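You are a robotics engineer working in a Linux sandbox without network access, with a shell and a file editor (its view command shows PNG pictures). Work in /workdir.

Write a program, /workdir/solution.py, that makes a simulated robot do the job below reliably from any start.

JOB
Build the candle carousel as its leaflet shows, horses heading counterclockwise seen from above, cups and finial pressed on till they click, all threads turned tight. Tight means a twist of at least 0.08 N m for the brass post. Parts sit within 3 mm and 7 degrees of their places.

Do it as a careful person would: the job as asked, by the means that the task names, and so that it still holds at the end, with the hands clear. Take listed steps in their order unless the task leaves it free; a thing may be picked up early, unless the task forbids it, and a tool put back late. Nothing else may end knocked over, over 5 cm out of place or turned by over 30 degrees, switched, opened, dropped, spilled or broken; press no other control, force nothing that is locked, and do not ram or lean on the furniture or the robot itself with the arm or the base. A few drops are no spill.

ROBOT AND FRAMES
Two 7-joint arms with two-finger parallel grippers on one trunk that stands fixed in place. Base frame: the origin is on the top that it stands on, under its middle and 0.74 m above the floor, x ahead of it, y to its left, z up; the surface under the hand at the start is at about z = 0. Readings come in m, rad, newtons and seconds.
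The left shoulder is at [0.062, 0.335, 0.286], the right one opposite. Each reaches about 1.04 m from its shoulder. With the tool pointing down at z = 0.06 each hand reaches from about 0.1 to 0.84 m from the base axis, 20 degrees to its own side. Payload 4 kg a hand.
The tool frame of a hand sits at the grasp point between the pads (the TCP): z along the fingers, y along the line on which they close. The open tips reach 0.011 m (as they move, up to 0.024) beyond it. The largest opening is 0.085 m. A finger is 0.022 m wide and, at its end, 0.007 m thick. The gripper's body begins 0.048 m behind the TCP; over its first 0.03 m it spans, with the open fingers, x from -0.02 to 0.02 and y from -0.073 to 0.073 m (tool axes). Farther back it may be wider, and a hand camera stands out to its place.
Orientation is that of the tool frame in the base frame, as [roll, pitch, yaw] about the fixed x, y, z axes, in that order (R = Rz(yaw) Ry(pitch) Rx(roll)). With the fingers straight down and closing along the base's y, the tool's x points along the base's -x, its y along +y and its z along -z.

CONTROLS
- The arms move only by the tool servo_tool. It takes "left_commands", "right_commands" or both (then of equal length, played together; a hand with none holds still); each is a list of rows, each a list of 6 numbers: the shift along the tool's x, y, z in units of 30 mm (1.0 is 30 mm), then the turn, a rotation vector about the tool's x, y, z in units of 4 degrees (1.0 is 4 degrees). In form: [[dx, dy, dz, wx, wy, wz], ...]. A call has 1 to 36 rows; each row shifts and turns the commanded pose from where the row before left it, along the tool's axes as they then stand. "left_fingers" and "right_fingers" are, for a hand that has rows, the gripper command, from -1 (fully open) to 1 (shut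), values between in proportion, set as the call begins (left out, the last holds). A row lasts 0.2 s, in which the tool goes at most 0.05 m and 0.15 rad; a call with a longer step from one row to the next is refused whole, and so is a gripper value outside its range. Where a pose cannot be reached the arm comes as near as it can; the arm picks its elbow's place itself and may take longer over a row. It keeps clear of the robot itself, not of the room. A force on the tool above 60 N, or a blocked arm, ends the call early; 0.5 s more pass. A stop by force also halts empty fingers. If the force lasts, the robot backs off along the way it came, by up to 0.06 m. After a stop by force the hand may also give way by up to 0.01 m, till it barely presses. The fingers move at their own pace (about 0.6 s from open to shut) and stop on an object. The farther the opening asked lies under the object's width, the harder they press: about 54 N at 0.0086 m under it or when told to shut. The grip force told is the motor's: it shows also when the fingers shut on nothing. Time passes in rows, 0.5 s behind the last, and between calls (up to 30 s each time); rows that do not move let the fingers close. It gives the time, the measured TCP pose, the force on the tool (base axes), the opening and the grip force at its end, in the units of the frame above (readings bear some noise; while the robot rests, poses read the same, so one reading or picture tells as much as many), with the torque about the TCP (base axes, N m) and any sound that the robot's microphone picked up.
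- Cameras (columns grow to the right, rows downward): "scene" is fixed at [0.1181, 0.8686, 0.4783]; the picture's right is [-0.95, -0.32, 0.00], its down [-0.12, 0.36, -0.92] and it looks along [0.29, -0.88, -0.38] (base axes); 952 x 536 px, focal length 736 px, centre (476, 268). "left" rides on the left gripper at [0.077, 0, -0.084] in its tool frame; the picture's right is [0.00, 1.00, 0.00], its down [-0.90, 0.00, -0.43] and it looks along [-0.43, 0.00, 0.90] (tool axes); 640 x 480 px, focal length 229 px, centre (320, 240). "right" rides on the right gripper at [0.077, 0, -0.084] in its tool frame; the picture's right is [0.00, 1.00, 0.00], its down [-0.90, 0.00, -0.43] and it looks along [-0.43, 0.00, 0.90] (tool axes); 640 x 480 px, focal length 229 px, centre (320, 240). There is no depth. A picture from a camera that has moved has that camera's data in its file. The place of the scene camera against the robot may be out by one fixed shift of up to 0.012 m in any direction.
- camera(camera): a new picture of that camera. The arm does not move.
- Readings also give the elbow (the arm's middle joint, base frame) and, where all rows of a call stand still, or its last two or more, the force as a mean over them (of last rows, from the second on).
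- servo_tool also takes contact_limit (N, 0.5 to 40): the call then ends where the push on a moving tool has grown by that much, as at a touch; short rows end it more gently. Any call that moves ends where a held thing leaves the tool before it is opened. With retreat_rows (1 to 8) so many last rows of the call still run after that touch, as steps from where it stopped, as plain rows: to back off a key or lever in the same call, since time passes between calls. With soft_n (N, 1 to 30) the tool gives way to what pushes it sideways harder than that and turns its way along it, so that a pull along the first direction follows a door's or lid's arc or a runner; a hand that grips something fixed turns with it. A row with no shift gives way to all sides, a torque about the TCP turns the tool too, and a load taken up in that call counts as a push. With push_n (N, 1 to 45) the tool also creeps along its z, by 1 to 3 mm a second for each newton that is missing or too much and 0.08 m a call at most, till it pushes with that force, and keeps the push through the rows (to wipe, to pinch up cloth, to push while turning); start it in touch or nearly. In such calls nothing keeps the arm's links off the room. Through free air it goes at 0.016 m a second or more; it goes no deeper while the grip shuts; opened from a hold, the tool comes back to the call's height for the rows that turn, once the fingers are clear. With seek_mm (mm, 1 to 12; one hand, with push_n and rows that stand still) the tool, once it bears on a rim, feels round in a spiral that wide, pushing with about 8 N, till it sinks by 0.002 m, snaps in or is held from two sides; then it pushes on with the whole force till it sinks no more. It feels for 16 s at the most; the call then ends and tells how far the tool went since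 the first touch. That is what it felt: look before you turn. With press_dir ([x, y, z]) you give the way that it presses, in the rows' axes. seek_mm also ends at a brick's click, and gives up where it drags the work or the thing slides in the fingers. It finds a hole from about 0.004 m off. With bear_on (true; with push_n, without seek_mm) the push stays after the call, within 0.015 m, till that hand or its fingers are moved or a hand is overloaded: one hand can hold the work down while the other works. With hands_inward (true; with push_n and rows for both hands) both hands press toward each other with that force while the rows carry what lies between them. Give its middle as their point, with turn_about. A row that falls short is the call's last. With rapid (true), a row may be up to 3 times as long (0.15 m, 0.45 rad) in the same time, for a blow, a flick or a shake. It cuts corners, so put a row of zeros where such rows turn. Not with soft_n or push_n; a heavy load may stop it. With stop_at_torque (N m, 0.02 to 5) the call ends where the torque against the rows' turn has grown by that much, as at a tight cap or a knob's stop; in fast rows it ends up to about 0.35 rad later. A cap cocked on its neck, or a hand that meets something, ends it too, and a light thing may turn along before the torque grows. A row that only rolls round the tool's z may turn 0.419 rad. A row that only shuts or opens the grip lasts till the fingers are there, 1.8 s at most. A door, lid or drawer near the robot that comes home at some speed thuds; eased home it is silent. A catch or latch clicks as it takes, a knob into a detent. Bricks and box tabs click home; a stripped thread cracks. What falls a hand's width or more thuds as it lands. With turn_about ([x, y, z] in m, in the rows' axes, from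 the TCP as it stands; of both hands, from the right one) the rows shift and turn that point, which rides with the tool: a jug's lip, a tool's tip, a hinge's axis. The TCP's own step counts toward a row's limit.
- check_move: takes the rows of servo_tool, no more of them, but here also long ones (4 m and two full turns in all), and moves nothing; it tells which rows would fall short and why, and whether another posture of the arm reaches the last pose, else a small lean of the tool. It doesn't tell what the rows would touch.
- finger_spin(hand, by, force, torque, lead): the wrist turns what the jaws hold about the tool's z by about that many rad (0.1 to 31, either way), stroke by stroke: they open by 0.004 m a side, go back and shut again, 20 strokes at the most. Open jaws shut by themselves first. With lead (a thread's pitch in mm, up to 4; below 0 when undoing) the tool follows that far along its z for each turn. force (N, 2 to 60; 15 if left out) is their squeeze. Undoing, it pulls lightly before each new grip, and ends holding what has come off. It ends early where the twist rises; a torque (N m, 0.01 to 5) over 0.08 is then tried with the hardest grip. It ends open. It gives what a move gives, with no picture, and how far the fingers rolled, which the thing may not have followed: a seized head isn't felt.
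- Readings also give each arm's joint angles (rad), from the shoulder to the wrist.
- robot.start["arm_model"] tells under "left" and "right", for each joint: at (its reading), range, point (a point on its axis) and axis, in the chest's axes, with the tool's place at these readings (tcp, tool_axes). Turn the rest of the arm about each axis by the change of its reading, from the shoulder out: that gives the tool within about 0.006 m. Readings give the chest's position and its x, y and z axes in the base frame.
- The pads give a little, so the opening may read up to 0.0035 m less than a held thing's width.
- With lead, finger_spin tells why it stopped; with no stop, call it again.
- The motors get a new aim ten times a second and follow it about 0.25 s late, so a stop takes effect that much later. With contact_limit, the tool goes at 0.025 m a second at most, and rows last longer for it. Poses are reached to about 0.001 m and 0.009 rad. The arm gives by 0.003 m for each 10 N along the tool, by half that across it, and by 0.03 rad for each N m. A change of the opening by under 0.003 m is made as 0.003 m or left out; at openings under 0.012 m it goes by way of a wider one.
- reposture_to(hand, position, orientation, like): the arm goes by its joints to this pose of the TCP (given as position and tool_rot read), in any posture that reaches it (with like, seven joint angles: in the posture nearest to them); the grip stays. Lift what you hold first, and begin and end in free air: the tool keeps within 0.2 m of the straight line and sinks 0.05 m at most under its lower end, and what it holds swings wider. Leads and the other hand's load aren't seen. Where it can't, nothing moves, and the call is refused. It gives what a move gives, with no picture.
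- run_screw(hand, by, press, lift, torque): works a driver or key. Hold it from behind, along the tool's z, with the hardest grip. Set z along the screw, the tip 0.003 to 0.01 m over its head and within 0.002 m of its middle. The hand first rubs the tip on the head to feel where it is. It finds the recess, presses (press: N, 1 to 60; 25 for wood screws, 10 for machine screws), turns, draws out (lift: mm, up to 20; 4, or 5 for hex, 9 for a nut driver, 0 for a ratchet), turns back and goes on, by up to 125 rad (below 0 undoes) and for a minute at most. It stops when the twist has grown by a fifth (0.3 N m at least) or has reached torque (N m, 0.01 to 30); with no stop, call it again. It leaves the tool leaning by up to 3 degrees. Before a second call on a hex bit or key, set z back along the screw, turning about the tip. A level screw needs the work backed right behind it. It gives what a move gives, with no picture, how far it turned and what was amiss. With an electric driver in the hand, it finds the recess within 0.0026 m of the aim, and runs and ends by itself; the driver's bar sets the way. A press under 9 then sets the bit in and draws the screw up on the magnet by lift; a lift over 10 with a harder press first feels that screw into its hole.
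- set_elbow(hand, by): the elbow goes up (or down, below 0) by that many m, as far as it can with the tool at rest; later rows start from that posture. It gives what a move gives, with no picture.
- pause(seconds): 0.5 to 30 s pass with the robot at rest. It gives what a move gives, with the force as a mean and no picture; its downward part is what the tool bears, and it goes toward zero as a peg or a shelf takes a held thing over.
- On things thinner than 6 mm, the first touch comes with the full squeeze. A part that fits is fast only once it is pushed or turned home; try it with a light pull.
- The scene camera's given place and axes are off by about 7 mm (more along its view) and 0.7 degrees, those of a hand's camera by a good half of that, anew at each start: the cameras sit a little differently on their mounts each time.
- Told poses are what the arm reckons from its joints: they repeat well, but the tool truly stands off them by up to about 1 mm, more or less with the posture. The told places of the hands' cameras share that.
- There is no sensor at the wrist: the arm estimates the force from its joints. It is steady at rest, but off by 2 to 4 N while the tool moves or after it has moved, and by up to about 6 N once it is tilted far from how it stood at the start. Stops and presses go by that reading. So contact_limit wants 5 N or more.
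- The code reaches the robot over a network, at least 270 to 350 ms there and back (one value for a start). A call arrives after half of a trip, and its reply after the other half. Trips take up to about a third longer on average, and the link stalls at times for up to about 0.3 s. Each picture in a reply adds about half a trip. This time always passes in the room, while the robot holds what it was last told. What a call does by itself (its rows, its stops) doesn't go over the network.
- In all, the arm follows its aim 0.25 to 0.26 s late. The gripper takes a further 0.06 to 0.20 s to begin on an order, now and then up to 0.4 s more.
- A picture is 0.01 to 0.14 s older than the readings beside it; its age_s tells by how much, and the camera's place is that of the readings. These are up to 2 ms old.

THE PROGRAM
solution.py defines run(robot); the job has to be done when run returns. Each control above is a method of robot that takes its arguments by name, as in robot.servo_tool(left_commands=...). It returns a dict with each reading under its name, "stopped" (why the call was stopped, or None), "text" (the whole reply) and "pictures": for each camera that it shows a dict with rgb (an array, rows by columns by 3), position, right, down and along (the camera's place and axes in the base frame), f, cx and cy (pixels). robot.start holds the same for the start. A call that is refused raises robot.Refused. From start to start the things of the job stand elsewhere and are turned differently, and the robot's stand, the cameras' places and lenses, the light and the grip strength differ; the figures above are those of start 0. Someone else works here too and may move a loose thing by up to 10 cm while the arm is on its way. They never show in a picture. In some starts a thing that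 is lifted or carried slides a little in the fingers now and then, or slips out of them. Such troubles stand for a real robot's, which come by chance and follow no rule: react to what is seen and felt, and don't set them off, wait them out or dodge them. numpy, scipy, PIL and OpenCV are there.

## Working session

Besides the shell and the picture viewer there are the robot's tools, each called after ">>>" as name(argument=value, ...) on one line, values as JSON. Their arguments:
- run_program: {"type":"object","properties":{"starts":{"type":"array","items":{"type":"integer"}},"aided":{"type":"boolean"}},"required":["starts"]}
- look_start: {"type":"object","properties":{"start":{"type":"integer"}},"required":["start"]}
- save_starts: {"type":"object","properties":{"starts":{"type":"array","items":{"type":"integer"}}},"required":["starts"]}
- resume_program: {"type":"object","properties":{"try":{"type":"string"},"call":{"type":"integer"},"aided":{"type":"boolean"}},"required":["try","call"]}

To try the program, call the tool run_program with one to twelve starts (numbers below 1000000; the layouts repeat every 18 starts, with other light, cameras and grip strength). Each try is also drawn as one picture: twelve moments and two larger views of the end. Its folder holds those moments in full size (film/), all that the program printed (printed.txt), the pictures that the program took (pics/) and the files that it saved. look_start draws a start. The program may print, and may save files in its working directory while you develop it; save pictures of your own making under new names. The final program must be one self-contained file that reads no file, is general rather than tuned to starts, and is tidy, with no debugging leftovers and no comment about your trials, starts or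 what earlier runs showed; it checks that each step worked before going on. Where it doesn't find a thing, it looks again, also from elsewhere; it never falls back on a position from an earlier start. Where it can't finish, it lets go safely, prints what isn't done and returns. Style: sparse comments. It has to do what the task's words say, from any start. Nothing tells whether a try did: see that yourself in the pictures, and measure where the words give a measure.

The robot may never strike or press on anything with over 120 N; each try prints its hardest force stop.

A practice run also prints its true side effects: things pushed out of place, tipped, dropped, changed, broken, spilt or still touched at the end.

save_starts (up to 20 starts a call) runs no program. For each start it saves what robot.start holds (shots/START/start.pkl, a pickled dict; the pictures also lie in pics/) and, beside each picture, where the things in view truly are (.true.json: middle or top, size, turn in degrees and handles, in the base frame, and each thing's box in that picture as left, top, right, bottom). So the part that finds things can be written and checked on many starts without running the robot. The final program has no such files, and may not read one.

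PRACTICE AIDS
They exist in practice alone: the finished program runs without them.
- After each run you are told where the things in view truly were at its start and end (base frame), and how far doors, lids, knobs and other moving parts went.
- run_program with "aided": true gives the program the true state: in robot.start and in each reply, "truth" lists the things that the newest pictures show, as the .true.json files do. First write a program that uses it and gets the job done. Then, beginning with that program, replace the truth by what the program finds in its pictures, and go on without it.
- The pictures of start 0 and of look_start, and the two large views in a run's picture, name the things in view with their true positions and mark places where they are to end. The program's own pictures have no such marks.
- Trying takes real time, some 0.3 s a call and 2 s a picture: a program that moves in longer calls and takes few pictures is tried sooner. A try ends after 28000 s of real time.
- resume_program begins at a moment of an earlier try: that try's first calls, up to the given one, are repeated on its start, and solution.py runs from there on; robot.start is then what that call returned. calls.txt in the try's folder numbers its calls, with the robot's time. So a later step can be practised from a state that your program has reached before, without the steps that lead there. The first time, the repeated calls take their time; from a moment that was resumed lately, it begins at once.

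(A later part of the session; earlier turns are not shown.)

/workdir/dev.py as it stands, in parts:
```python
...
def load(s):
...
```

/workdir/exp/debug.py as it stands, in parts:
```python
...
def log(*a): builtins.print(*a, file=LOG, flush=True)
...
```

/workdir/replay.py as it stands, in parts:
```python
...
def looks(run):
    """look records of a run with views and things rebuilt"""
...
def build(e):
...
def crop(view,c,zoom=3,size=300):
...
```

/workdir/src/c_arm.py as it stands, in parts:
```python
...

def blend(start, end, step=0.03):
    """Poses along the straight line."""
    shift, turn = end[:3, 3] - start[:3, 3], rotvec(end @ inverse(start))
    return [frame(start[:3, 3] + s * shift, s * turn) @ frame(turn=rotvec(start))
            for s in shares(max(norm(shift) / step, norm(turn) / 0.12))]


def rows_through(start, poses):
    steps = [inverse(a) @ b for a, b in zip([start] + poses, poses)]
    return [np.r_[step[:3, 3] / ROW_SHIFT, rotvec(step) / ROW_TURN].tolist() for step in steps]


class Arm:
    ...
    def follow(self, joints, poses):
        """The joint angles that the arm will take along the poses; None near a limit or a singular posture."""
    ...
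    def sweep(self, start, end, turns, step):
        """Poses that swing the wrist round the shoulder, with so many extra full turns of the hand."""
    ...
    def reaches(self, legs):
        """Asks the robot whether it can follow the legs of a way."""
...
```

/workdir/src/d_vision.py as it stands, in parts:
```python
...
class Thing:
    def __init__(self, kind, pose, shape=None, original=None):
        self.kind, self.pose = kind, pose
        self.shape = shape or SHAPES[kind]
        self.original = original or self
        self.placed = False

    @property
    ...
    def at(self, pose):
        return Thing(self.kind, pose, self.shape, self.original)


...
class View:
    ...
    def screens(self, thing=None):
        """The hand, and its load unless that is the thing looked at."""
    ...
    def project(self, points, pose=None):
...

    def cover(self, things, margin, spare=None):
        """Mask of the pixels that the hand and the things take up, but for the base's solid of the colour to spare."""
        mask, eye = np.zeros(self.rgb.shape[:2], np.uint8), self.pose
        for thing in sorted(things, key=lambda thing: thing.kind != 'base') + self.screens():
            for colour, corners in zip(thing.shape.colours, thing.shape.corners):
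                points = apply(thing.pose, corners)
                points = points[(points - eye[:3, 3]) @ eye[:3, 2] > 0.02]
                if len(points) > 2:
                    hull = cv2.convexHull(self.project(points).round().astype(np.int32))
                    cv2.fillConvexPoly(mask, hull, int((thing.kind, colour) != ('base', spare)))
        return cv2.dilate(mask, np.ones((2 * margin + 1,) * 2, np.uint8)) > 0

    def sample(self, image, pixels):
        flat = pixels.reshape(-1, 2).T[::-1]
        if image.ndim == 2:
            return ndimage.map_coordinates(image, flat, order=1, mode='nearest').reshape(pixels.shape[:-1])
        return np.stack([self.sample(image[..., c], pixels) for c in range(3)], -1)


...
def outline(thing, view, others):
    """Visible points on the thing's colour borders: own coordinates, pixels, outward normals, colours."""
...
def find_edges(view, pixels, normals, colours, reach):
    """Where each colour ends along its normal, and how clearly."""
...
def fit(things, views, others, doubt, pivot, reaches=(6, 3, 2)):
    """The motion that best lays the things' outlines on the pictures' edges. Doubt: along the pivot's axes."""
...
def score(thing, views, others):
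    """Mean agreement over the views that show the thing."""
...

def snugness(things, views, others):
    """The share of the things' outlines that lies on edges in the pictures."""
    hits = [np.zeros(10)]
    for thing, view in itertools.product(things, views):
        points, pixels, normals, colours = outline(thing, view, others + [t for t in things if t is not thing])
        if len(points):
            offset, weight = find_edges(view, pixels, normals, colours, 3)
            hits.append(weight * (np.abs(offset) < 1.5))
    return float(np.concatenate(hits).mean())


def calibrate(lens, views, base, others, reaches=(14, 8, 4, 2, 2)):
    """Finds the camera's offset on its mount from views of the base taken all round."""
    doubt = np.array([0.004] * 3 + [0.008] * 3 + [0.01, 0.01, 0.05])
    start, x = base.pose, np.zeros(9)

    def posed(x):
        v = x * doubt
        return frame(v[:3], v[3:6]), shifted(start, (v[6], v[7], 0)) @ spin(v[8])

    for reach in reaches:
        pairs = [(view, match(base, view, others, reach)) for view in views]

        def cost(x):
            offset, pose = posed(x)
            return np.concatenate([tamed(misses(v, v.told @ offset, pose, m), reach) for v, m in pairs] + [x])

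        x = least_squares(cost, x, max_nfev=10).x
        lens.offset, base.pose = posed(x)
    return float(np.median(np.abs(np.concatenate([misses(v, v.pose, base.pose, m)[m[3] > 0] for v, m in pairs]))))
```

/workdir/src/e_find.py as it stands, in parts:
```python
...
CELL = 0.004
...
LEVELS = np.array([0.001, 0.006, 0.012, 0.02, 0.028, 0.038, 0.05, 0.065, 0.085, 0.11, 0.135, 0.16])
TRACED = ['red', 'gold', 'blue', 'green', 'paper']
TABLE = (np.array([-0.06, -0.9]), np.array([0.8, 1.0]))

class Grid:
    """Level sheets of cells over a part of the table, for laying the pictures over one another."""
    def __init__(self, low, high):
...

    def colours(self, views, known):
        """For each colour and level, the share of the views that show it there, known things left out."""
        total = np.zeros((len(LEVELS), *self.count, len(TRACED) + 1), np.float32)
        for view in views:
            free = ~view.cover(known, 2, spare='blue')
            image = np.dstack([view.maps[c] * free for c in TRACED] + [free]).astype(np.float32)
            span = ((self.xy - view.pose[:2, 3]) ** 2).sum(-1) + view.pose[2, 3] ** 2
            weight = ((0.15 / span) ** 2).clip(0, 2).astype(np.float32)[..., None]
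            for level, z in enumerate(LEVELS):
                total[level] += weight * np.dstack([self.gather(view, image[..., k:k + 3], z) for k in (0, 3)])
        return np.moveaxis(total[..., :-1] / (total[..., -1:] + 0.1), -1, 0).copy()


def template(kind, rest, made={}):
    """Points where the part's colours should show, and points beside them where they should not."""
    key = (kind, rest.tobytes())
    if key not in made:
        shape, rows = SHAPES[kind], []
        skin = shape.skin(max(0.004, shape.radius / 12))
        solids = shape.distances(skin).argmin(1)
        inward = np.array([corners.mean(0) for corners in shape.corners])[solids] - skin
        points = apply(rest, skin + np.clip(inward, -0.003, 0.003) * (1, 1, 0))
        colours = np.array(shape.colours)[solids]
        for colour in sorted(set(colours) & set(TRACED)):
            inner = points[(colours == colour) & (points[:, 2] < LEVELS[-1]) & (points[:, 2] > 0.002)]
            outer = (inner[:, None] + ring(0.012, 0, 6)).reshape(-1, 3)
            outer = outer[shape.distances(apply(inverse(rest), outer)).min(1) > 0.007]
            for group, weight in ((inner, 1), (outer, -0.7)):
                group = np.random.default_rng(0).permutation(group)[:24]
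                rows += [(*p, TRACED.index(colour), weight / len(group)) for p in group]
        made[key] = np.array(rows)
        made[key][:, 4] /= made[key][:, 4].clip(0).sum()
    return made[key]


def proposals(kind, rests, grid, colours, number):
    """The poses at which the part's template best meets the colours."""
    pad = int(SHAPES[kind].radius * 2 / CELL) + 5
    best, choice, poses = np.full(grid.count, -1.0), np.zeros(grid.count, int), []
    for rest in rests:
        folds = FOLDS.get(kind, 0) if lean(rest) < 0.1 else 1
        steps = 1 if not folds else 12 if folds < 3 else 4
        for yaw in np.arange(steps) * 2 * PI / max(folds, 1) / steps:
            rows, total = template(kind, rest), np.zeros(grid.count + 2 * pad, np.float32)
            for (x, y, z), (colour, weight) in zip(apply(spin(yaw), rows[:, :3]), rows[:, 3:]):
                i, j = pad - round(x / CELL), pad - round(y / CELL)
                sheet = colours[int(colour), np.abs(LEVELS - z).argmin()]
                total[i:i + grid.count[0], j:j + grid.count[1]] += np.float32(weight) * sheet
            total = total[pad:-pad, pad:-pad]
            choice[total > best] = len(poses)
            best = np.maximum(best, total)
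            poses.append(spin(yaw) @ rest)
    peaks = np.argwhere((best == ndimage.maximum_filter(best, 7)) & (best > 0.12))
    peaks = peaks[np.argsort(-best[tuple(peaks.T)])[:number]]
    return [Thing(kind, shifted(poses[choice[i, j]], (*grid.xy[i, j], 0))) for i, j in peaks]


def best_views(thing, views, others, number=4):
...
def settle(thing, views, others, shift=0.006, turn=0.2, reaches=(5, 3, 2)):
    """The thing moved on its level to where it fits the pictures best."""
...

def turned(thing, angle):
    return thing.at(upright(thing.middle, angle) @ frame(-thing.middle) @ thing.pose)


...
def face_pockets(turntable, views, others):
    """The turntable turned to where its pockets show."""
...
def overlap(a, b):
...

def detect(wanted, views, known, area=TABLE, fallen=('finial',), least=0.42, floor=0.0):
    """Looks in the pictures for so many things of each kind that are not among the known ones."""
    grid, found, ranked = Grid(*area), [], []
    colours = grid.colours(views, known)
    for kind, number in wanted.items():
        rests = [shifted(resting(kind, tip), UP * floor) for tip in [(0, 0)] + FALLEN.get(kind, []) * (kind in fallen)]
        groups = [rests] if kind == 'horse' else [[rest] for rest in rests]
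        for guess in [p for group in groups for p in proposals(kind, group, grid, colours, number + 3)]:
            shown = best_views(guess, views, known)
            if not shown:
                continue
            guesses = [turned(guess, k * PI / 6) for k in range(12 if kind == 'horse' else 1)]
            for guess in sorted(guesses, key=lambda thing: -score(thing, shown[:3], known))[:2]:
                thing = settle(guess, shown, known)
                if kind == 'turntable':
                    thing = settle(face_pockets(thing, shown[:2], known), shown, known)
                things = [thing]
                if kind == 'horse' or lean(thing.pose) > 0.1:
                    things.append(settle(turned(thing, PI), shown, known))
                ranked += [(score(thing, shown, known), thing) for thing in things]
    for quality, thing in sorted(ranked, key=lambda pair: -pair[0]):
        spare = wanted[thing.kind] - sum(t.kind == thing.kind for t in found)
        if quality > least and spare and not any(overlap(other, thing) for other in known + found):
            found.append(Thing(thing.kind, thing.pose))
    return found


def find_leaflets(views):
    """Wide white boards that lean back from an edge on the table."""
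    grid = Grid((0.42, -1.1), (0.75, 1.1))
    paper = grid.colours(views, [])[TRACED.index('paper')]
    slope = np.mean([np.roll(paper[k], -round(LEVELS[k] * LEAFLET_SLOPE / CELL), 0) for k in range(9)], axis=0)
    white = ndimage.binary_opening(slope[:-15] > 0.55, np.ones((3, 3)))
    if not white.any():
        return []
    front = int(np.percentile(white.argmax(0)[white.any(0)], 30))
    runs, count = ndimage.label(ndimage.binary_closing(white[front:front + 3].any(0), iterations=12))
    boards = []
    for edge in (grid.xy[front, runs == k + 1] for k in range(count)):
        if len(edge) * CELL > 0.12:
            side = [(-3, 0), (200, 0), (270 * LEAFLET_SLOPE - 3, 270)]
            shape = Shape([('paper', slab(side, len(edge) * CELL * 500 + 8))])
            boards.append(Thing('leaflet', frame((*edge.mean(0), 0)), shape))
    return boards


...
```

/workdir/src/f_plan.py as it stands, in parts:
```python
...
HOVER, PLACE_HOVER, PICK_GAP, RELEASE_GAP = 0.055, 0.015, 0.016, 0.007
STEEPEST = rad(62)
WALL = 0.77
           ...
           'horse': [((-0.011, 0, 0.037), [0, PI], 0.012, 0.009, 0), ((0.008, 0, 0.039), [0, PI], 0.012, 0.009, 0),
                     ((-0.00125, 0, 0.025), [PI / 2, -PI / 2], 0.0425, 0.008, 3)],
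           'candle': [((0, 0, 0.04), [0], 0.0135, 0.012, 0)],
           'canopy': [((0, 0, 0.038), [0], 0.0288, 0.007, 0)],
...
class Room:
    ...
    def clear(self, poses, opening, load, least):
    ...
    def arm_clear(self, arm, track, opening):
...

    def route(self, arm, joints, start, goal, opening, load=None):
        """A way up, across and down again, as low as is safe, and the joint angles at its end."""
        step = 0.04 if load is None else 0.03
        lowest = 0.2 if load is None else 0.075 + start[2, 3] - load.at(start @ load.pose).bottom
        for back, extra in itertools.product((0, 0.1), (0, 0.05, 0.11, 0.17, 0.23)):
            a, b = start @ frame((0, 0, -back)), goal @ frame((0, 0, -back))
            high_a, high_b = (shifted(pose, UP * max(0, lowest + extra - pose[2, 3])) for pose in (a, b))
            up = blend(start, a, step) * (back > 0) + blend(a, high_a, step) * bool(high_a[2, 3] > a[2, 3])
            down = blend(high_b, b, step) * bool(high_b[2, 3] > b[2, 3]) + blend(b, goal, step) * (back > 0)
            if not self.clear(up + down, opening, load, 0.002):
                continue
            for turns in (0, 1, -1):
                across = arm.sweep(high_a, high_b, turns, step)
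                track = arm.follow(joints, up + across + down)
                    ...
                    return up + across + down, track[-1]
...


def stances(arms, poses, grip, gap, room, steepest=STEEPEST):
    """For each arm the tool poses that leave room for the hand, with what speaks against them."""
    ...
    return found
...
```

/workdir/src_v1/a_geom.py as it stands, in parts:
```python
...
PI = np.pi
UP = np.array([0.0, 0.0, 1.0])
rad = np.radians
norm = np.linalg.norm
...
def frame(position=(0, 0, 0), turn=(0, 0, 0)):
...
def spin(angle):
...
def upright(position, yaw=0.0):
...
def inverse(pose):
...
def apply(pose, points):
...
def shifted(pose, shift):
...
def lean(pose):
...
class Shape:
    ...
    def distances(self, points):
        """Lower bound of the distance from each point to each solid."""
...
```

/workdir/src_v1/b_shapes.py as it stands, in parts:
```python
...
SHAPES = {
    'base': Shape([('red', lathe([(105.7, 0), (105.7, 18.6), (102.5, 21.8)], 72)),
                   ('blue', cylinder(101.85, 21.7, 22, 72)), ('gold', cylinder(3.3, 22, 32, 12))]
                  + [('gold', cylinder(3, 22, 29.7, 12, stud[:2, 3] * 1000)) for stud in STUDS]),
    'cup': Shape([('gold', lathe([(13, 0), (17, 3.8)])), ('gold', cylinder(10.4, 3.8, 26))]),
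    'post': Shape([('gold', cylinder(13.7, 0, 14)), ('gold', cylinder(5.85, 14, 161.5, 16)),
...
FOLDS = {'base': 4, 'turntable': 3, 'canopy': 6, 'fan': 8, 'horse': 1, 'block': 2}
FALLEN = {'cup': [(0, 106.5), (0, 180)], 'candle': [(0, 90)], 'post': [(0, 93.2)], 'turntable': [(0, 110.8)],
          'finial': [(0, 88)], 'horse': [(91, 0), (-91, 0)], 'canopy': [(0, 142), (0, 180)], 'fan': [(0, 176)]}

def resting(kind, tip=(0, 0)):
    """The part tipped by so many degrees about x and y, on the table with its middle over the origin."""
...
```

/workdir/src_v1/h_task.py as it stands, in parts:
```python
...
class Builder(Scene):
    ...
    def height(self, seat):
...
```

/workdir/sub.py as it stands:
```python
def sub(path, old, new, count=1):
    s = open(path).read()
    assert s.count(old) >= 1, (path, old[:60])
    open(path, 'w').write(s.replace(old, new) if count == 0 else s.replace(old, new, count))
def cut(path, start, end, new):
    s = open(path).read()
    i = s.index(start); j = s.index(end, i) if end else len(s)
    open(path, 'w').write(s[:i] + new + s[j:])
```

```bash
cd /workdir
python3 - <<'E'
from sub import *
# ---- shapes
sub('src/b_shapes.py', "'horse': [(91, 0), (-91, 0)], 'canopy'", "'horse': [(91, 0), (-91, 0), (0, 82), (0, -77), (0, -147)],\n          'canopy'")
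# ---- vision
p='src/d_vision.py'
cut(p, "    def cover(self", "    def sample", '''    def cover(self, things, margin, spare=()):
        """Mask of the pixels that the hand and the things take up, but for the (kind, colour) pairs to spare."""
        mask, eye = np.zeros(self.rgb.shape[:2], np.uint8), self.pose
        for thing in sorted(things, key=lambda thing: (thing.kind != 'base', thing.kind != 'turntable')) + self.screens():
            for colour, corners in zip(thing.shape.colours, thing.shape.corners):
                points = apply(thing.pose, corners)
                points = points[(points - eye[:3, 3]) @ eye[:3, 2] > 0.02]
                if len(points) > 2:
                    hull = cv2.convexHull(self.project(points).round().astype(np.int32))
                    cv2.fillConvexPoly(mask, hull, int((thing.kind, colour) not in spare))
        return cv2.dilate(mask, np.ones((2 * margin + 1,) * 2, np.uint8)) > 0

''')
cut(p, "def snugness(", "def calibrate(", '''def edge_hits(things, views, others):
    """For each visible point on the things' outlines, how clearly it lies on an edge in the picture."""
    hits = [np.zeros(10)]
    for thing, view in itertools.product(things, views):
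        points, pixels, normals, colours = outline(thing, view, others + [t for t in things if t is not thing])
        if len(points):
            offset, weight = find_edges(view, pixels, normals, colours, 3)
            hits.append(weight * (np.abs(offset) < 1.5))
    return np.concatenate(hits)


def snugness(things, views, others):
    return float(edge_hits(things, views, others).mean())


''')
# ---- finding
p='src/e_find.py'
sub(p, "def colours(self, views, known):", "def colours(self, views, known, spare=()):")
sub(p, "view.cover(known, 2, spare='blue')", "view.cover(known, 2, spare)")
cut(p, "def detect(", "def find_leaflets", '''def candidates(wanted, views, known, area, fallen, floor=0.0):
    """Likely poses, each with its score, of so many things of each kind on a floor of that height."""
    grid, ranked = Grid(*area), []
    colours = grid.colours(views, known, DECKS if floor else ())
    for kind, number in wanted.items():
        for tip in [(0, 0)] + FALLEN.get(kind, []) * (kind in fallen):
            for guess in proposals(kind, shifted(resting(kind, tip), UP * floor), grid, colours, number + 2 + (not any(tip))):
                shown = best_views(guess, views, known)
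                if not shown:
                    continue
                guesses = [turned(guess, k * PI / 6) for k in range(12 if kind == 'horse' else 1)]
                for guess in sorted(guesses, key=lambda thing: -score(thing, shown[:3], known))[:2]:
                    thing = settle(guess, shown, known)
                    if kind == 'turntable':
                        thing = settle(face_pockets(thing, shown[:2], known), shown, known)
                    things = [thing]
                    if kind == 'horse' or any(tip):
                        things.append(settle(turned(thing, PI), shown, known))
                    ranked += [(score(thing, shown, known), thing) for thing in things]
    return ranked


def pick_out(ranked, wanted, known, least):
    """The best of the candidates that are not in the way of the known things or of one another."""
    found = []
    for quality, thing in sorted(ranked, key=lambda pair: -pair[0]):
        spare = wanted[thing.kind] - sum(t.kind == thing.kind for t in found)
        if quality > least and spare and not any(overlap(other, thing) for other in known * (not thing.placed) + found):
            found.append(Thing(thing.kind, thing.pose, placed=thing.placed))
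    return found


def detect(wanted, views, known, fallen=('finial',), least=0.42):
    return pick_out(candidates(wanted, views, known, TABLE, fallen), wanted, known, least)


''')
cut(p, "def proposals(", "    peaks = np.argwhere", '''def proposals(kind, rest, grid, colours, number):
    """The poses at which the part's template best meets the colours."""
    pad = int(SHAPES[kind].radius * 2 / CELL) + 5
    best, choice, rows = np.full(grid.count, -1.0), np.zeros(grid.count), template(kind, rest)
    folds = FOLDS.get(kind, 0) if lean(rest) < 0.1 else 1
    steps = 1 if not folds else 12 if folds < 3 else 4
    for yaw in np.arange(steps) * 2 * PI / max(folds, 1) / steps:
        total = np.zeros(grid.count + 2 * pad, np.float32)
        for (x, y, z), (colour, weight) in zip(apply(spin(yaw), rows[:, :3]), rows[:, 3:]):
            i, j = pad - round(x / CELL), pad - round(y / CELL)
            sheet = colours[int(colour), np.abs(LEVELS - z).argmin()]
            total[i:i + grid.count[0], j:j + grid.count[1]] += np.float32(weight) * sheet
        total = total[pad:-pad, pad:-pad]
        choice[total > best] = yaw
        best = np.maximum(best, total)
''')
sub(p, "    return [Thing(kind, shifted(poses[choice[i, j]], (*grid.xy[i, j], 0))) for i, j in peaks]", "    return [Thing(kind, upright((*grid.xy[i, j], 0), choice[i, j]) @ rest) for i, j in peaks]")
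sub(p, "TABLE = (", "DECKS = (('base', 'blue'), ('turntable', 'gold'), ('turntable', 'shade'))\nTABLE = (")
sub(p, "            outer = outer[shape.distances(apply(inverse(rest), outer)).min(1) > 0.007]\n", "            outer = outer[shape.distances(apply(inverse(rest), outer)).min(1) > 0.007]\n")
sub(p, "def turned(thing, angle):", '''def set_free(thing, views, others):
    """The thing as it leans on something, where that fits the pictures clearly better."""
    doubt = [0.004] * 3 + [0.15] * 3
    free = thing.at(fit([thing], views, others, doubt, frame(thing.middle), (6, 4, 3, 2)) @ thing.pose)
    return free if snugness([free], views, others) > snugness([thing], views, others) + 0.1 else thing


def turned(thing, angle):''')
p='src/d_vision.py'
sub(p, "def __init__(self, kind, pose, shape=None, original=None):\n        self.kind, self.pose = kind, pose", "def __init__(self, kind, pose, shape=None, original=None, placed=False):\n        self.kind, self.pose, self.placed = kind, pose, placed")
sub(p, "        self.original = original or self\n        self.placed = False\n", "        self.original = original or self\n")
sub(p, "return Thing(self.kind, pose, self.shape, self.original)", "return Thing(self.kind, pose, self.shape, self.original, self.placed)")
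# ---- plan
p='src/f_plan.py'
sub(p, "((-0.00125, 0, 0.025), [PI / 2, -PI / 2], 0.0425, 0.008, 3)],", "((-0.00125, 0, 0.025), [PI / 2, -PI / 2], 0.0425, 0.008, 3),\n                     ((0, 0, 0.006), [PI / 2, -PI / 2], 0.034, 0.008, 4)],")
sub(p, "'candle': [((0, 0, 0.04), [0], 0.0135, 0.012, 0)],", "'candle': [((0, 0, 0.04), [0], 0.0135, 0.012, 0), ((0, 0, 0.027), [0], 0.0135, 0.008, 2)],")
sub(p, "STEEPEST = rad(62)", "CARRY_HEIGHT = 0.045\nSTEEPEST = rad(62)")
cut(p, "    def route(self", "def stances", '''    def route(self, arm, joints, start, goal, opening, load=None, low=False):
        """A way up, across and down again, and the joint angles at its end."""
        step = 0.04 if load is None else 0.025
        lowest = 0.2 if load is None else 0.06 + start[2, 3] - load.at(start @ load.pose).bottom
        for back, extra in itertools.product((0, 0.1), (0, 0.06, 0.12, 0.18, 0.24)):
            a, b = start @ frame((0, 0, -back)), goal @ frame((0, 0, -back))
            high_a, high_b = (shifted(pose, UP * max(0, lowest + extra - pose[2, 3])) for pose in (a, b))
            if not self.clear(through([start, a, high_a], step) + through([high_b, b, goal], step), opening, load, 0.002):
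                continue
            for turns in (0, 1, -1):
                across = [high_a] + arm.sweep(high_a, high_b, turns, step)
                path = through([start, a, *across, b, goal], step)
                track = arm.follow(joints, path)
                if track and self.clear(across[1:-1], opening, load, 0.015) and self.arm_clear(arm, track, opening):
                    if low:
                        sunk = through([start, a, *self.sink(across, a, b, opening, load), b, goal], step)
                        sunk_track = arm.follow(joints, sunk)
                        if sunk_track and self.arm_clear(arm, sunk_track, opening) and arm.reaches([sunk]):
                            return sunk, sunk_track[-1]
                    return path, track[-1]
        return None, None

    def sink(self, poses, start, end, opening, load):
        """The poses lowered as far as is safe, down to the height at which things are carried."""
        def safe(pose):
            return load.at(pose @ load.pose).bottom > CARRY_HEIGHT and self.clear([pose], opening, load, 0.02)

        heights = [pose[2, 3] - 0.015 * next(k for k in itertools.count() if not safe(shifted(pose, UP * -0.015 * (k + 1))))
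                   for pose in poses]
        heights[0], heights[-1] = max(heights[0], start[2, 3]), max(heights[-1], end[2, 3])
        return [shifted(pose, UP * (z - pose[2, 3])) for pose, z in zip(poses, ndimage.maximum_filter1d(heights, 3))]


''')
p='src/c_arm.py'
sub(p, "def rows_through(", '''def through(corners, step):
    """Poses along straight lines from corner to corner."""
    poses = [pose for a, b in zip(corners, corners[1:]) if norm(a - b) > 1e-6 for pose in blend(a, b, step * 1.2, 0.14)]
    return poses or corners[-1:]


def rows_through(''')
sub(p, "def blend(start, end, step=0.03):", "def blend(start, end, step=0.03, turn_step=0.12):")
sub(p, "norm(turn) / 0.12))]", "norm(turn) / turn_step))]")
E
sed -n '/def route/,/^def stances/p' src_v1/f_plan.py | head -5 >/dev/null; echo ok
```

```text
ok
```

```bash
cd /workdir && wc -l src/*.py && cat src/a_geom.py src/b_shapes.py src/c_arm.py
```

```text
  155 src/a_geom.py
   93 src/b_shapes.py
  183 src/c_arm.py
  303 src/d_vision.py
  222 src/e_find.py
  216 src/f_plan.py
  180 src/g_scene.py
  258 src/h_task.py
 1610 total
"""Builds the candle carousel: cups, post, turntable, horses, candles, canopy, fan, finial."""
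import itertools
from collections import Counter, namedtuple

import cv2
import numpy as np
from scipy import ndimage
from scipy.optimize import least_squares
from scipy.spatial import ConvexHull
from scipy.spatial.distance import cdist
from scipy.spatial.transform import Rotation

PI = np.pi
UP = np.array([0.0, 0.0, 1.0])
rad = np.radians
norm = np.linalg.norm


class Trouble(Exception):
    """A step did not work."""


# ---------------------------------------------------------------- geometry

def frame(position=(0, 0, 0), turn=(0, 0, 0)):
    pose = np.eye(4)
    pose[:3, :3] = Rotation.from_rotvec(np.array(turn, float)).as_matrix()
    pose[:3, 3] = position
    return pose


def spin(angle):
    return frame(turn=(0, 0, angle))


def upright(position, yaw=0.0):
    return frame(position, (0, 0, yaw))


def tool_pose(position, yaw, tilt=0.0):
    """Fingers down, camera toward yaw; a positive tilt points the fingers toward yaw, camera on top."""
    return upright(position, yaw) @ frame(turn=(0, -tilt, 0)) @ frame(turn=(PI, 0, 0))


def inverse(pose):
    return np.linalg.inv(pose)


def apply(pose, points):
    return np.asarray(points, float) @ pose[:3, :3].T + pose[:3, 3]


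def shifted(pose, shift):
    out = pose.copy()
    out[:3, 3] += shift
    return out


def rotvec(pose):
    return Rotation.from_matrix(pose[:3, :3]).as_rotvec()


def wrap(angle):
    return (angle + PI) % (2 * PI) - PI


def heading(vector):
    return np.arctan2(vector[1], vector[0])


def lean(pose):
    return np.arccos(np.clip(pose[2, 2], -1, 1))


def swing(start, end):
    """Rotation vector of the shortest turn between two unit vectors."""
    axis = np.cross(start, end)
    return axis / max(norm(axis), 1e-9) * np.arctan2(norm(axis), np.dot(start, end))


def ring(radius, z, sides, centre=(0, 0)):
    a = np.arange(sides) * 2 * PI / sides
    return np.stack([centre[0] + radius * np.cos(a), centre[1] + radius * np.sin(a), np.full(sides, z)], 1)


def lathe(profile, sides=24, centre=(0, 0)):
    """Corners of a convex solid of revolution, from (radius, z) pairs."""
    return np.vstack([ring(r, z, sides, centre) for r, z in profile])


def cylinder(radius, low, high, sides=24, centre=(0, 0)):
    return lathe([(radius, low), (radius, high)], sides, centre)


def box(x, y, z):
    return np.array(list(itertools.product(x, y, z)), float)


def slab(outline, half):
    """An outline in x, z, drawn out along y."""
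    return np.array([(x, y, z) for x, z in outline for y in (-half, half)], float)


class Shape:
    """A union of coloured convex solids, each given by its corners."""

    def __init__(self, solids, scale=0.001):
        self.colours = [colour for colour, _ in solids]
        self.corners = [np.asarray(corners, float) * scale for _, corners in solids]
        self.hulls = [ConvexHull(corners) for corners in self.corners]
        planes = [np.unique(np.round(hull.equations, 7), axis=0) for hull in self.hulls]
        self.first = np.cumsum([0] + [len(p) for p in planes[:-1]])
        self.planes = np.vstack(planes).astype(np.float32)
        self.all_corners = np.vstack(self.corners)
        self.low, self.high = self.all_corners.min(0), self.all_corners.max(0)
        self.middle = (self.low + self.high) / 2
        self.radius = norm(self.all_corners - self.middle, axis=1).max()
        self.skins = {}

    def distances(self, points):
        """Lower bound of the distance from each point to each solid."""
        offsets = points.astype(np.float32) @ self.planes[:, :3].T + self.planes[:, 3]
        return np.maximum.reduceat(offsets, self.first, axis=1)

    def clearance(self, pose, points, reach=0.03):
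        local = (points - pose[:3, 3]) @ pose[:3, :3]
        local = local[((local > self.low - reach) & (local < self.high + reach)).all(1)]
        return min(reach, self.distances(local).min()) if len(local) else reach

    def cast(self, origin, rays):
        """Distance to, and number of, the first solid that each ray meets."""
        height = self.planes[:, :3] @ origin.astype(np.float32) + self.planes[:, 3]
        slope = rays.astype(np.float32) @ self.planes[:, :3].T
        slope[np.abs(slope) < 1e-9] = 1e-9
        t = -height / slope
        enter = np.maximum.reduceat(np.where(slope < 0, t, -np.inf), self.first, axis=1)
        leave = np.minimum.reduceat(np.where(slope > 0, t, np.inf), self.first, axis=1)
        enter[(enter >= leave) | (enter <= 0)] = np.inf
        return enter.min(1), enter.argmin(1)

    def skin(self, spacing):
        """Points over the outer surface."""
        if spacing not in self.skins:
            points = []
            for hull in self.hulls:
                for a, b, c in hull.points[hull.simplices]:
                    n = int(np.ceil(max(norm(a - b), norm(b - c), norm(c - a)) / spacing * 1.5))
                    i, j = np.triu_indices(n + 1)
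                    points.append(a + np.outer(i / n, b - a) + np.outer(1 - j / n, c - a))
            points = np.vstack(points)
            points = points[np.argsort(-norm(points - self.middle, axis=1))]
            points = points[np.unique(np.round(points / spacing), axis=0, return_index=True)[1]]
            self.skins[spacing] = points[self.distances(points).min(1) > -0.0005]
        return self.skins[spacing]


# ---------------------------------------------------------------- shapes, in mm

def tip_reach(opening):
    """How far the fingertips stand beyond the TCP, in m."""
    return 0.024 - 0.0572 + np.sqrt(0.0572 ** 2 - (opening / 2 - 0.006) ** 2)


def hand_shape(opening, made={}):
    gap = round(opening * 500)
    if gap not in made:
        tip = tip_reach(gap / 500) * 1000
        knuckle = (63 + gap * 0.24, -66 - gap * 0.55)

        def link(outline, half):
            return np.array([(x, y, z) for y, z in outline for x in (-half, half)])

        finger = [box((-11, 11), (gap, gap + 7.5), (tip - 38, tip)),
                  box((-8.5, 8.5), (gap + 7, gap + 14.5), (tip - 40, tip - 6)),
                  link([(gap + 2, tip - 37), (gap + 17, tip - 36), (gap + 31, tip - 42), (gap + 31, tip - 52),
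                        (gap + 2, tip - 48)], 13.5),
                  link([(gap + 1, tip - 42), (gap + 13, tip - 44), (20, -82), (7, -78)], 19),
                  link([(gap + 19, tip - 48), (gap + 31, tip - 46), (knuckle[0], knuckle[1] + 5),
                        (knuckle[0], knuckle[1] - 6), (30, -95)], 16)]
        body = [link([(-15, -48), (15, -48), (40, -80), (40, -102), (-40, -102), (-40, -80)], 17),
                cylinder(39, -165, -99, 12), cylinder(47, -350, -160, 12),
                slab([(62, -100), (87, -83), (101, -105), (78, -118)], 14),
                slab([(35, -108), (70, -97), (72, -108), (35, -122)], 8),
                box((30, 76), (-46, 46), (-167, -134)), box((-56, -28), (-22, 22), (-121, -82))]
        made[gap] = Shape([('black', s) for s in finger + [s * (1, -1, 1) for s in finger] + body])
    return made[gap]


MAST = Shape([('black', cylinder(52, 0, 50, 12)), ('black', cylinder(40, 50, 92, 12)),
              ('black', box((-130, 66), (-27, 27), (88, 116))),
              ('black', np.vstack([ring(22, 100, 8), ring(22, 800, 8, (-210, 0))]))])
PEDESTAL = Shape([('white', cylinder(48, 0, 200, 12)), ('white', cylinder(70, 200, 335, 12))])
UPPER_ARM_AT_REST = Shape([('white', cylinder(65, 335, 750, 12))])

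STUDS = [upright((0.084 * np.cos(a), 0.084 * np.sin(a), 0.022)) for a in rad([45, 135, 225, 315])]
POCKET_ANGLES = rad([30, 150, 270])


def canopy_sector(number):
    a = rad(30 * number + np.linspace(0, 30, 4))
    return np.vstack([np.c_[r * np.cos(a), r * np.sin(a), np.full(4, z)]
                      for r, z in ((58, 0), (58, 8), (14, 29.6), (14, 0))])


def fan_blade(number):
    flat = np.array([(x, y, z) for x, y in ((12, -2.4), (12, 2.4), (79.5, -14.5), (79.5, 15), (83.6, -11.5),
                                            (83.6, 12)) for z in (-1, 1)])
    return apply(spin(number * PI / 4) @ frame((0, 0, 8), (0.382, 0, 0)), flat)


BALL = np.linspace(-1.1, 1.5, 8)
SHAPES = {
    'base': Shape([('red', lathe([(105.7, 0), (105.7, 18.6), (102.5, 21.8)], 72)),
                   ('blue', cylinder(101.85, 21.7, 22, 72)), ('gold', cylinder(3.3, 22, 32, 12))]
                  + [('gold', cylinder(3, 22, 29.7, 12, stud[:2, 3] * 1000)) for stud in STUDS]),
    'cup': Shape([('gold', lathe([(13, 0), (17, 3.8)])), ('gold', cylinder(10.4, 3.8, 26))]),
    'post': Shape([('gold', cylinder(13.7, 0, 14)), ('gold', cylinder(5.85, 14, 161.5, 16)),
                   ('gold', cylinder(3.4, 161.5, 172, 12))]),
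    'turntable': Shape([('gold', cylinder(55.6, 0, 11.3, 48)), ('red', cylinder(12, 11.3, 96.5)),
                        ('red', cylinder(9.4, 96.5, 134))]
                       + [('shade', apply(spin(a), box((31.4, 46.8), (-17.6, 17.6), (10.3, 11.4))))
                          for a in POCKET_ANGLES]),
    'horse': Shape([('green', box((-17, 17), (-7, 7), (0, 9))), ('red', box((-7, 2), (-6.3, 6.3), (32, 40)))]
                   + [('white', slab(outline, 6)) for outline in (
                       [(-15.5, 9), (-10, 9), (-9, 29), (-16, 29)], [(5.5, 9), (11.3, 9), (11.3, 29), (5.5, 29)],
                       [(-16, 28), (14, 28), (14, 39), (-16, 39)], [(-22.5, 24), (-19.5, 24), (-16, 38), (-21, 37)],
                       [(11, 28), (17, 22), (20, 24), (20, 30), (14, 33)], [(2, 39), (14, 39), (14, 53), (9, 53)],
                       [(13, 47), (21, 42), (23.5, 45), (15, 54), (10, 57)])]),
    'candle': Shape([('red', lathe([(6.6, 0), (6.6, 47.7), (2.5, 51.6)]))]),
    'canopy': Shape([(('red', 'white')[k % 2], canopy_sector(k)) for k in range(12)]
                    + [('blue', cylinder(14.3, 28, 42))]),
    'fan': Shape([('gold', fan_blade(k)) for k in range(8)] + [('red', cylinder(15.7, 0, 26))]),
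    'finial': Shape([('gold', cylinder(10.7, 0, 16)),
                     ('gold', lathe(zip(12.35 * np.cos(BALL), 28 + 12.35 * np.sin(BALL))))]),
    'block': Shape([('gold', box((-90, 90), (-19, 19), (0, 16)))]),
}
COUNTS = {'base': 1, 'turntable': 1, 'canopy': 1, 'fan': 1, 'post': 1, 'finial': 1, 'cup': 4, 'candle': 4, 'horse': 3}
FOLDS = {'base': 4, 'turntable': 3, 'canopy': 6, 'fan': 8, 'horse': 1, 'block': 2}
FALLEN = {'cup': [(0, 106.5), (0, 180)], 'candle': [(0, 90)], 'post': [(0, 93.2)], 'turntable': [(0, 110.8)],
          'finial': [(0, 88)], 'horse': [(91, 0), (-91, 0), (0, 82), (0, -77), (0, -147)],
          'canopy': [(0, 142), (0, 180)], 'fan': [(0, 176)]}


def resting(kind, tip=(0, 0)):
    """The part tipped by so many degrees about x and y, on the table with its middle over the origin."""
    pose = frame(turn=rad([*tip, 0]))
    middle = apply(pose, SHAPES[kind].middle) * any(tip)
    return shifted(pose, (-middle[0], -middle[1], -apply(pose, SHAPES[kind].all_corners)[:, 2].min()))


# ---------------------------------------------------------------- arms

UPPER_ARM, FOREARM, WRIST = 0.4208, 0.3144, 0.3099
ROW_SHIFT, ROW_TURN, MOST_ROWS = 0.03, rad(4), 36


def tip_and_yaw(pose):
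    tip = swing(-UP, pose[:3, 2])
    return tip, heading((frame(turn=-tip) @ pose)[:3, 0])


def tilt_of(pose):
    return PI - lean(pose)


def shares(count):
    count = int(np.ceil(max(count, 1)))
    return np.arange(1, count + 1) / count


def blend(start, end, step=0.03, turn_step=0.12):
    """Poses along the straight line."""
    shift, turn = end[:3, 3] - start[:3, 3], rotvec(end @ inverse(start))
    return [frame(start[:3, 3] + s * shift, s * turn) @ frame(turn=rotvec(start))
            for s in shares(max(norm(shift) / step, norm(turn) / turn_step))]


def through(corners, step):
    """Poses along straight lines from corner to corner."""
    poses = [pose for a, b in zip(corners, corners[1:]) if norm(a - b) > 1e-6 for pose in blend(a, b, step * 1.2, 0.14)]
    return poses or corners[-1:]


def rows_through(start, poses):
    steps = [inverse(a) @ b for a, b in zip([start] + poses, poses)]
    return [np.r_[step[:3, 3] / ROW_SHIFT, rotvec(step) / ROW_TURN].tolist() for step in steps]


class Arm:
    def __init__(self, robot, side, readings):
        self.robot, self.side, self.readings = robot, side, readings
        self.sign = 1 if side == 'left' else -1
        model, chest = robot.start['arm_model'][side], np.array(robot.start['chest position'])
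        self.zero, self.limits = np.array(model['at']), np.array(model['range'])
        self.points, self.axes = np.array(model['point']) + chest, np.array(model['axis'])
        self.crosses = np.array([np.cross(np.eye(3), axis / norm(axis)) for axis in self.axes])
        self.tool = frame(model['tcp'] + chest, Rotation.from_matrix(np.transpose(model['tool_axes'])).as_rotvec())
        self.shoulder = np.r_[self.points[0, :2], chest[2]]
        self.home = tool_pose(self.shoulder + (0.25, 0.25 * self.sign, 0.07), rad(45) * self.sign)
        self.load, self.width = None, 0.0

    def reading(self, name):
        return np.array(self.readings[f'{self.side}_{name}'], float)

    @property
    def pose(self):
        return frame(self.reading('position'), Rotation.from_euler('xyz', self.reading('tool_rot')).as_rotvec())

    @property
    def joints(self):
        return self.reading('joint angles')

    @property
    def opening(self):
        return float(self.reading('width'))

    @property
    def held(self):
        """The load, which is kept in the tool's frame, where it now is in the room."""
        return self.load and self.load.at(self.pose @ self.load.pose)

    @property
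    def grips(self):
        return abs(self.opening - self.width) < 0.0035

    def chain(self, joints):
        """The tool's pose, and a point and the direction of each joint's axis."""
        angles = (joints - self.zero)[:, None, None]
        turns = np.eye(3) + np.sin(angles) * self.crosses + (1 - np.cos(angles)) * self.crosses @ self.crosses
        links = np.tile(np.eye(4), (7, 1, 1))
        links[:, :3, :3], links[:, :3, 3] = turns, self.points - np.einsum('kij,kj->ki', turns, self.points)
        for k in range(1, 7):
            links[k] = links[k - 1] @ links[k]
        return (links[6] @ self.tool, np.einsum('kij,kj->ki', links[:, :3, :3], self.points) + links[:, :3, 3],
                np.einsum('kij,kj->ki', links[:, :3, :3], self.axes))

    def follow(self, joints, poses):
        """The joint angles that the arm will take along the poses; None near a limit or a singular posture."""
        track = [joints]
        margin = np.minimum(0.05, np.abs(self.limits - joints[:, None]) - 0.01)
        for pose in poses:
            for _ in range(2):
                tool, points, axes = self.chain(joints)
                jacobian = np.vstack([np.cross(axes, tool[:3, 3] - points).T, axes.T])
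                turn = pose[:3, :3] @ tool[:3, :3].T
                miss = np.r_[pose[:3, 3] - tool[:3, 3], (turn - turn.T)[[2, 0, 1], [1, 2, 0]] / 2]
                joints = joints + jacobian.T @ np.linalg.solve(jacobian @ jacobian.T + 1e-5 * np.eye(6), miss)
            if (((self.limits - joints[:, None]) * (-1, 1) < margin).any() or joints[3] < min(0.3, track[0][3] - 0.05)
                    or np.abs(joints - track[-1]).max() > 0.3):
                return None
            track.append(joints)
        return track[1:]

    def posture(self, poses):
        """For each pose the joint angles with the elbow up, and the room that they leave to the limits."""
        poses = np.reshape(poses, (-1, 4, 4))
        out = poses[:, :3, 3] - WRIST * poses[:, :3, 2] - self.shoulder
        span, azimuth = norm(out, axis=1), np.arctan2(out[:, 1], out[:, 0])
        bend = np.arccos(np.clip((span ** 2 - UPPER_ARM ** 2 - FOREARM ** 2) / (2 * UPPER_ARM * FOREARM), -1, 1))
        dip = np.arccos(out[:, 2] / span) + np.arctan2(UPPER_ARM * np.sin(bend), FOREARM + UPPER_ARM * np.cos(bend))
        m = Rotation.from_euler('ZY', np.stack([azimuth, dip], 1)).inv().as_matrix() @ poses[:, :3, :3]
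        flip = np.where(m[:, 0, 2] < -np.abs(m[:, 1, 2]), -1, 1)
        twist, roll = np.arctan2(flip * m[:, 1, 2], flip * m[:, 0, 2]), np.arctan2(-flip * m[:, 2, 1], flip * m[:, 2, 0])
        pitch = flip * np.arccos(np.clip(m[:, 2, 2], -1, 1))
        room = np.min([(2.5 - bend) * 2, bend - 0.3, 2.3 - np.abs(azimuth), 2 - np.abs(pitch), 3 - np.abs(roll),
                       0.15 + np.maximum(pitch, 0), np.hypot(out[:, 0], out[:, 1]) * 5 - 0.5], axis=0)
        return np.stack([-azimuth * self.sign, dip - bend, 0 * dip, bend, twist * self.sign, pitch,
                         roll * self.sign], 1), room

    def sweep(self, start, end, turns, step):
        """Poses that swing the wrist round the shoulder, with so many extra full turns of the hand."""
        ends = []
        for pose in (start, end):
            out = (pose[:3, 3] - WRIST * pose[:3, 2] - self.shoulder)[:2]
            tip, yaw = tip_and_yaw(spin(-heading(out)) @ pose)
            ends.append(np.array([heading(out), norm(out), pose[2, 3], tip[0], tip[1], yaw]))
        change = ends[1] - ends[0]
        change[5] = wrap(change[5]) + 2 * PI * turns
        radius = max(norm(pose[:2, 3] - self.shoulder[:2]) for pose in (start, end))
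        way = norm([change[0] * radius, change[1], change[2]]) + WRIST * norm(change[3:5])
        poses = []
        for share in shares(max(way / step, (abs(change[0]) + norm(change[3:5]) + abs(change[5])) / 0.135)):
            azimuth, out, z, tip_x, tip_y, yaw = ends[0] + share * change
            pose = spin(azimuth) @ frame((out, 0, z), (tip_x, tip_y, 0)) @ tool_pose((0, 0, 0), yaw)
            poses.append(shifted(pose, (*(self.shoulder + WRIST * pose[:3, 2])[:2], 0)))
        return poses

    def take(self, reply):
        self.readings.update({name: value for name, value in reply.items() if name.startswith(self.side)})
        return reply

    def servo(self, poses, opening=None, **options):
        """Runs through the poses and returns the last reply; only a move that feels its way may end early."""
        if opening is not None:
            options[f'{self.side}_fingers'] = float(np.clip(1 - opening / 0.0425, -1, 1))
        for part in np.array_split(np.array(poses), -(-len(poses) // MOST_ROWS)):
            rows = rows_through(self.pose, list(part))
            if norm(rows[0][:3]) * ROW_SHIFT > 0.049 or norm(rows[0][3:]) * ROW_TURN > 0.149:
                raise Trouble('the arm fell short')
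            reply = self.take(self.robot.servo_tool(**{f'{self.side}_commands': rows}, **options))
            if self.load and ('left the tool' in str(reply['stopped']) or self.opening < self.width - 0.005):
                raise Trouble(f'the {self.load.kind} slipped out')
            if reply['stopped'] and options.keys().isdisjoint({'contact_limit', 'push_n'}):
                raise Trouble(reply['stopped'])
            if reply['stopped']:
                break
        return reply

    def line(self, goal, step=0.03, **options):
        return self.servo(blend(self.pose, goal, step), **options)

    def rise(self, height, step=0.02, **options):
        return self.line(shifted(self.pose, UP * height), step, **options)

    def stand(self, rows=3, **options):
        return self.servo([self.pose] * rows, **options)

    def reaches(self, legs):
        """Asks the robot whether it can follow the legs of a way."""
        spacing = sum(map(len, legs)) / (MOST_ROWS - len(legs))
        poses = [leg[int(round(s * len(leg))) - 1] for leg in legs for s in shares(len(leg) / max(spacing, 1))]
        try:
            reply = self.robot.check_move(**{f'{self.side}_commands': rows_through(self.pose, poses)})
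        except self.robot.Refused:
            return False
        return 'fall short' not in reply['text']

    def reposture(self, pose):
        angles = Rotation.from_matrix(pose[:3, :3]).as_euler('xyz')
        self.take(self.robot.reposture_to(hand=self.side, position=pose[:3, 3].tolist(), orientation=angles.tolist(),
                                          like=self.posture(pose)[0][0].tolist()))
```

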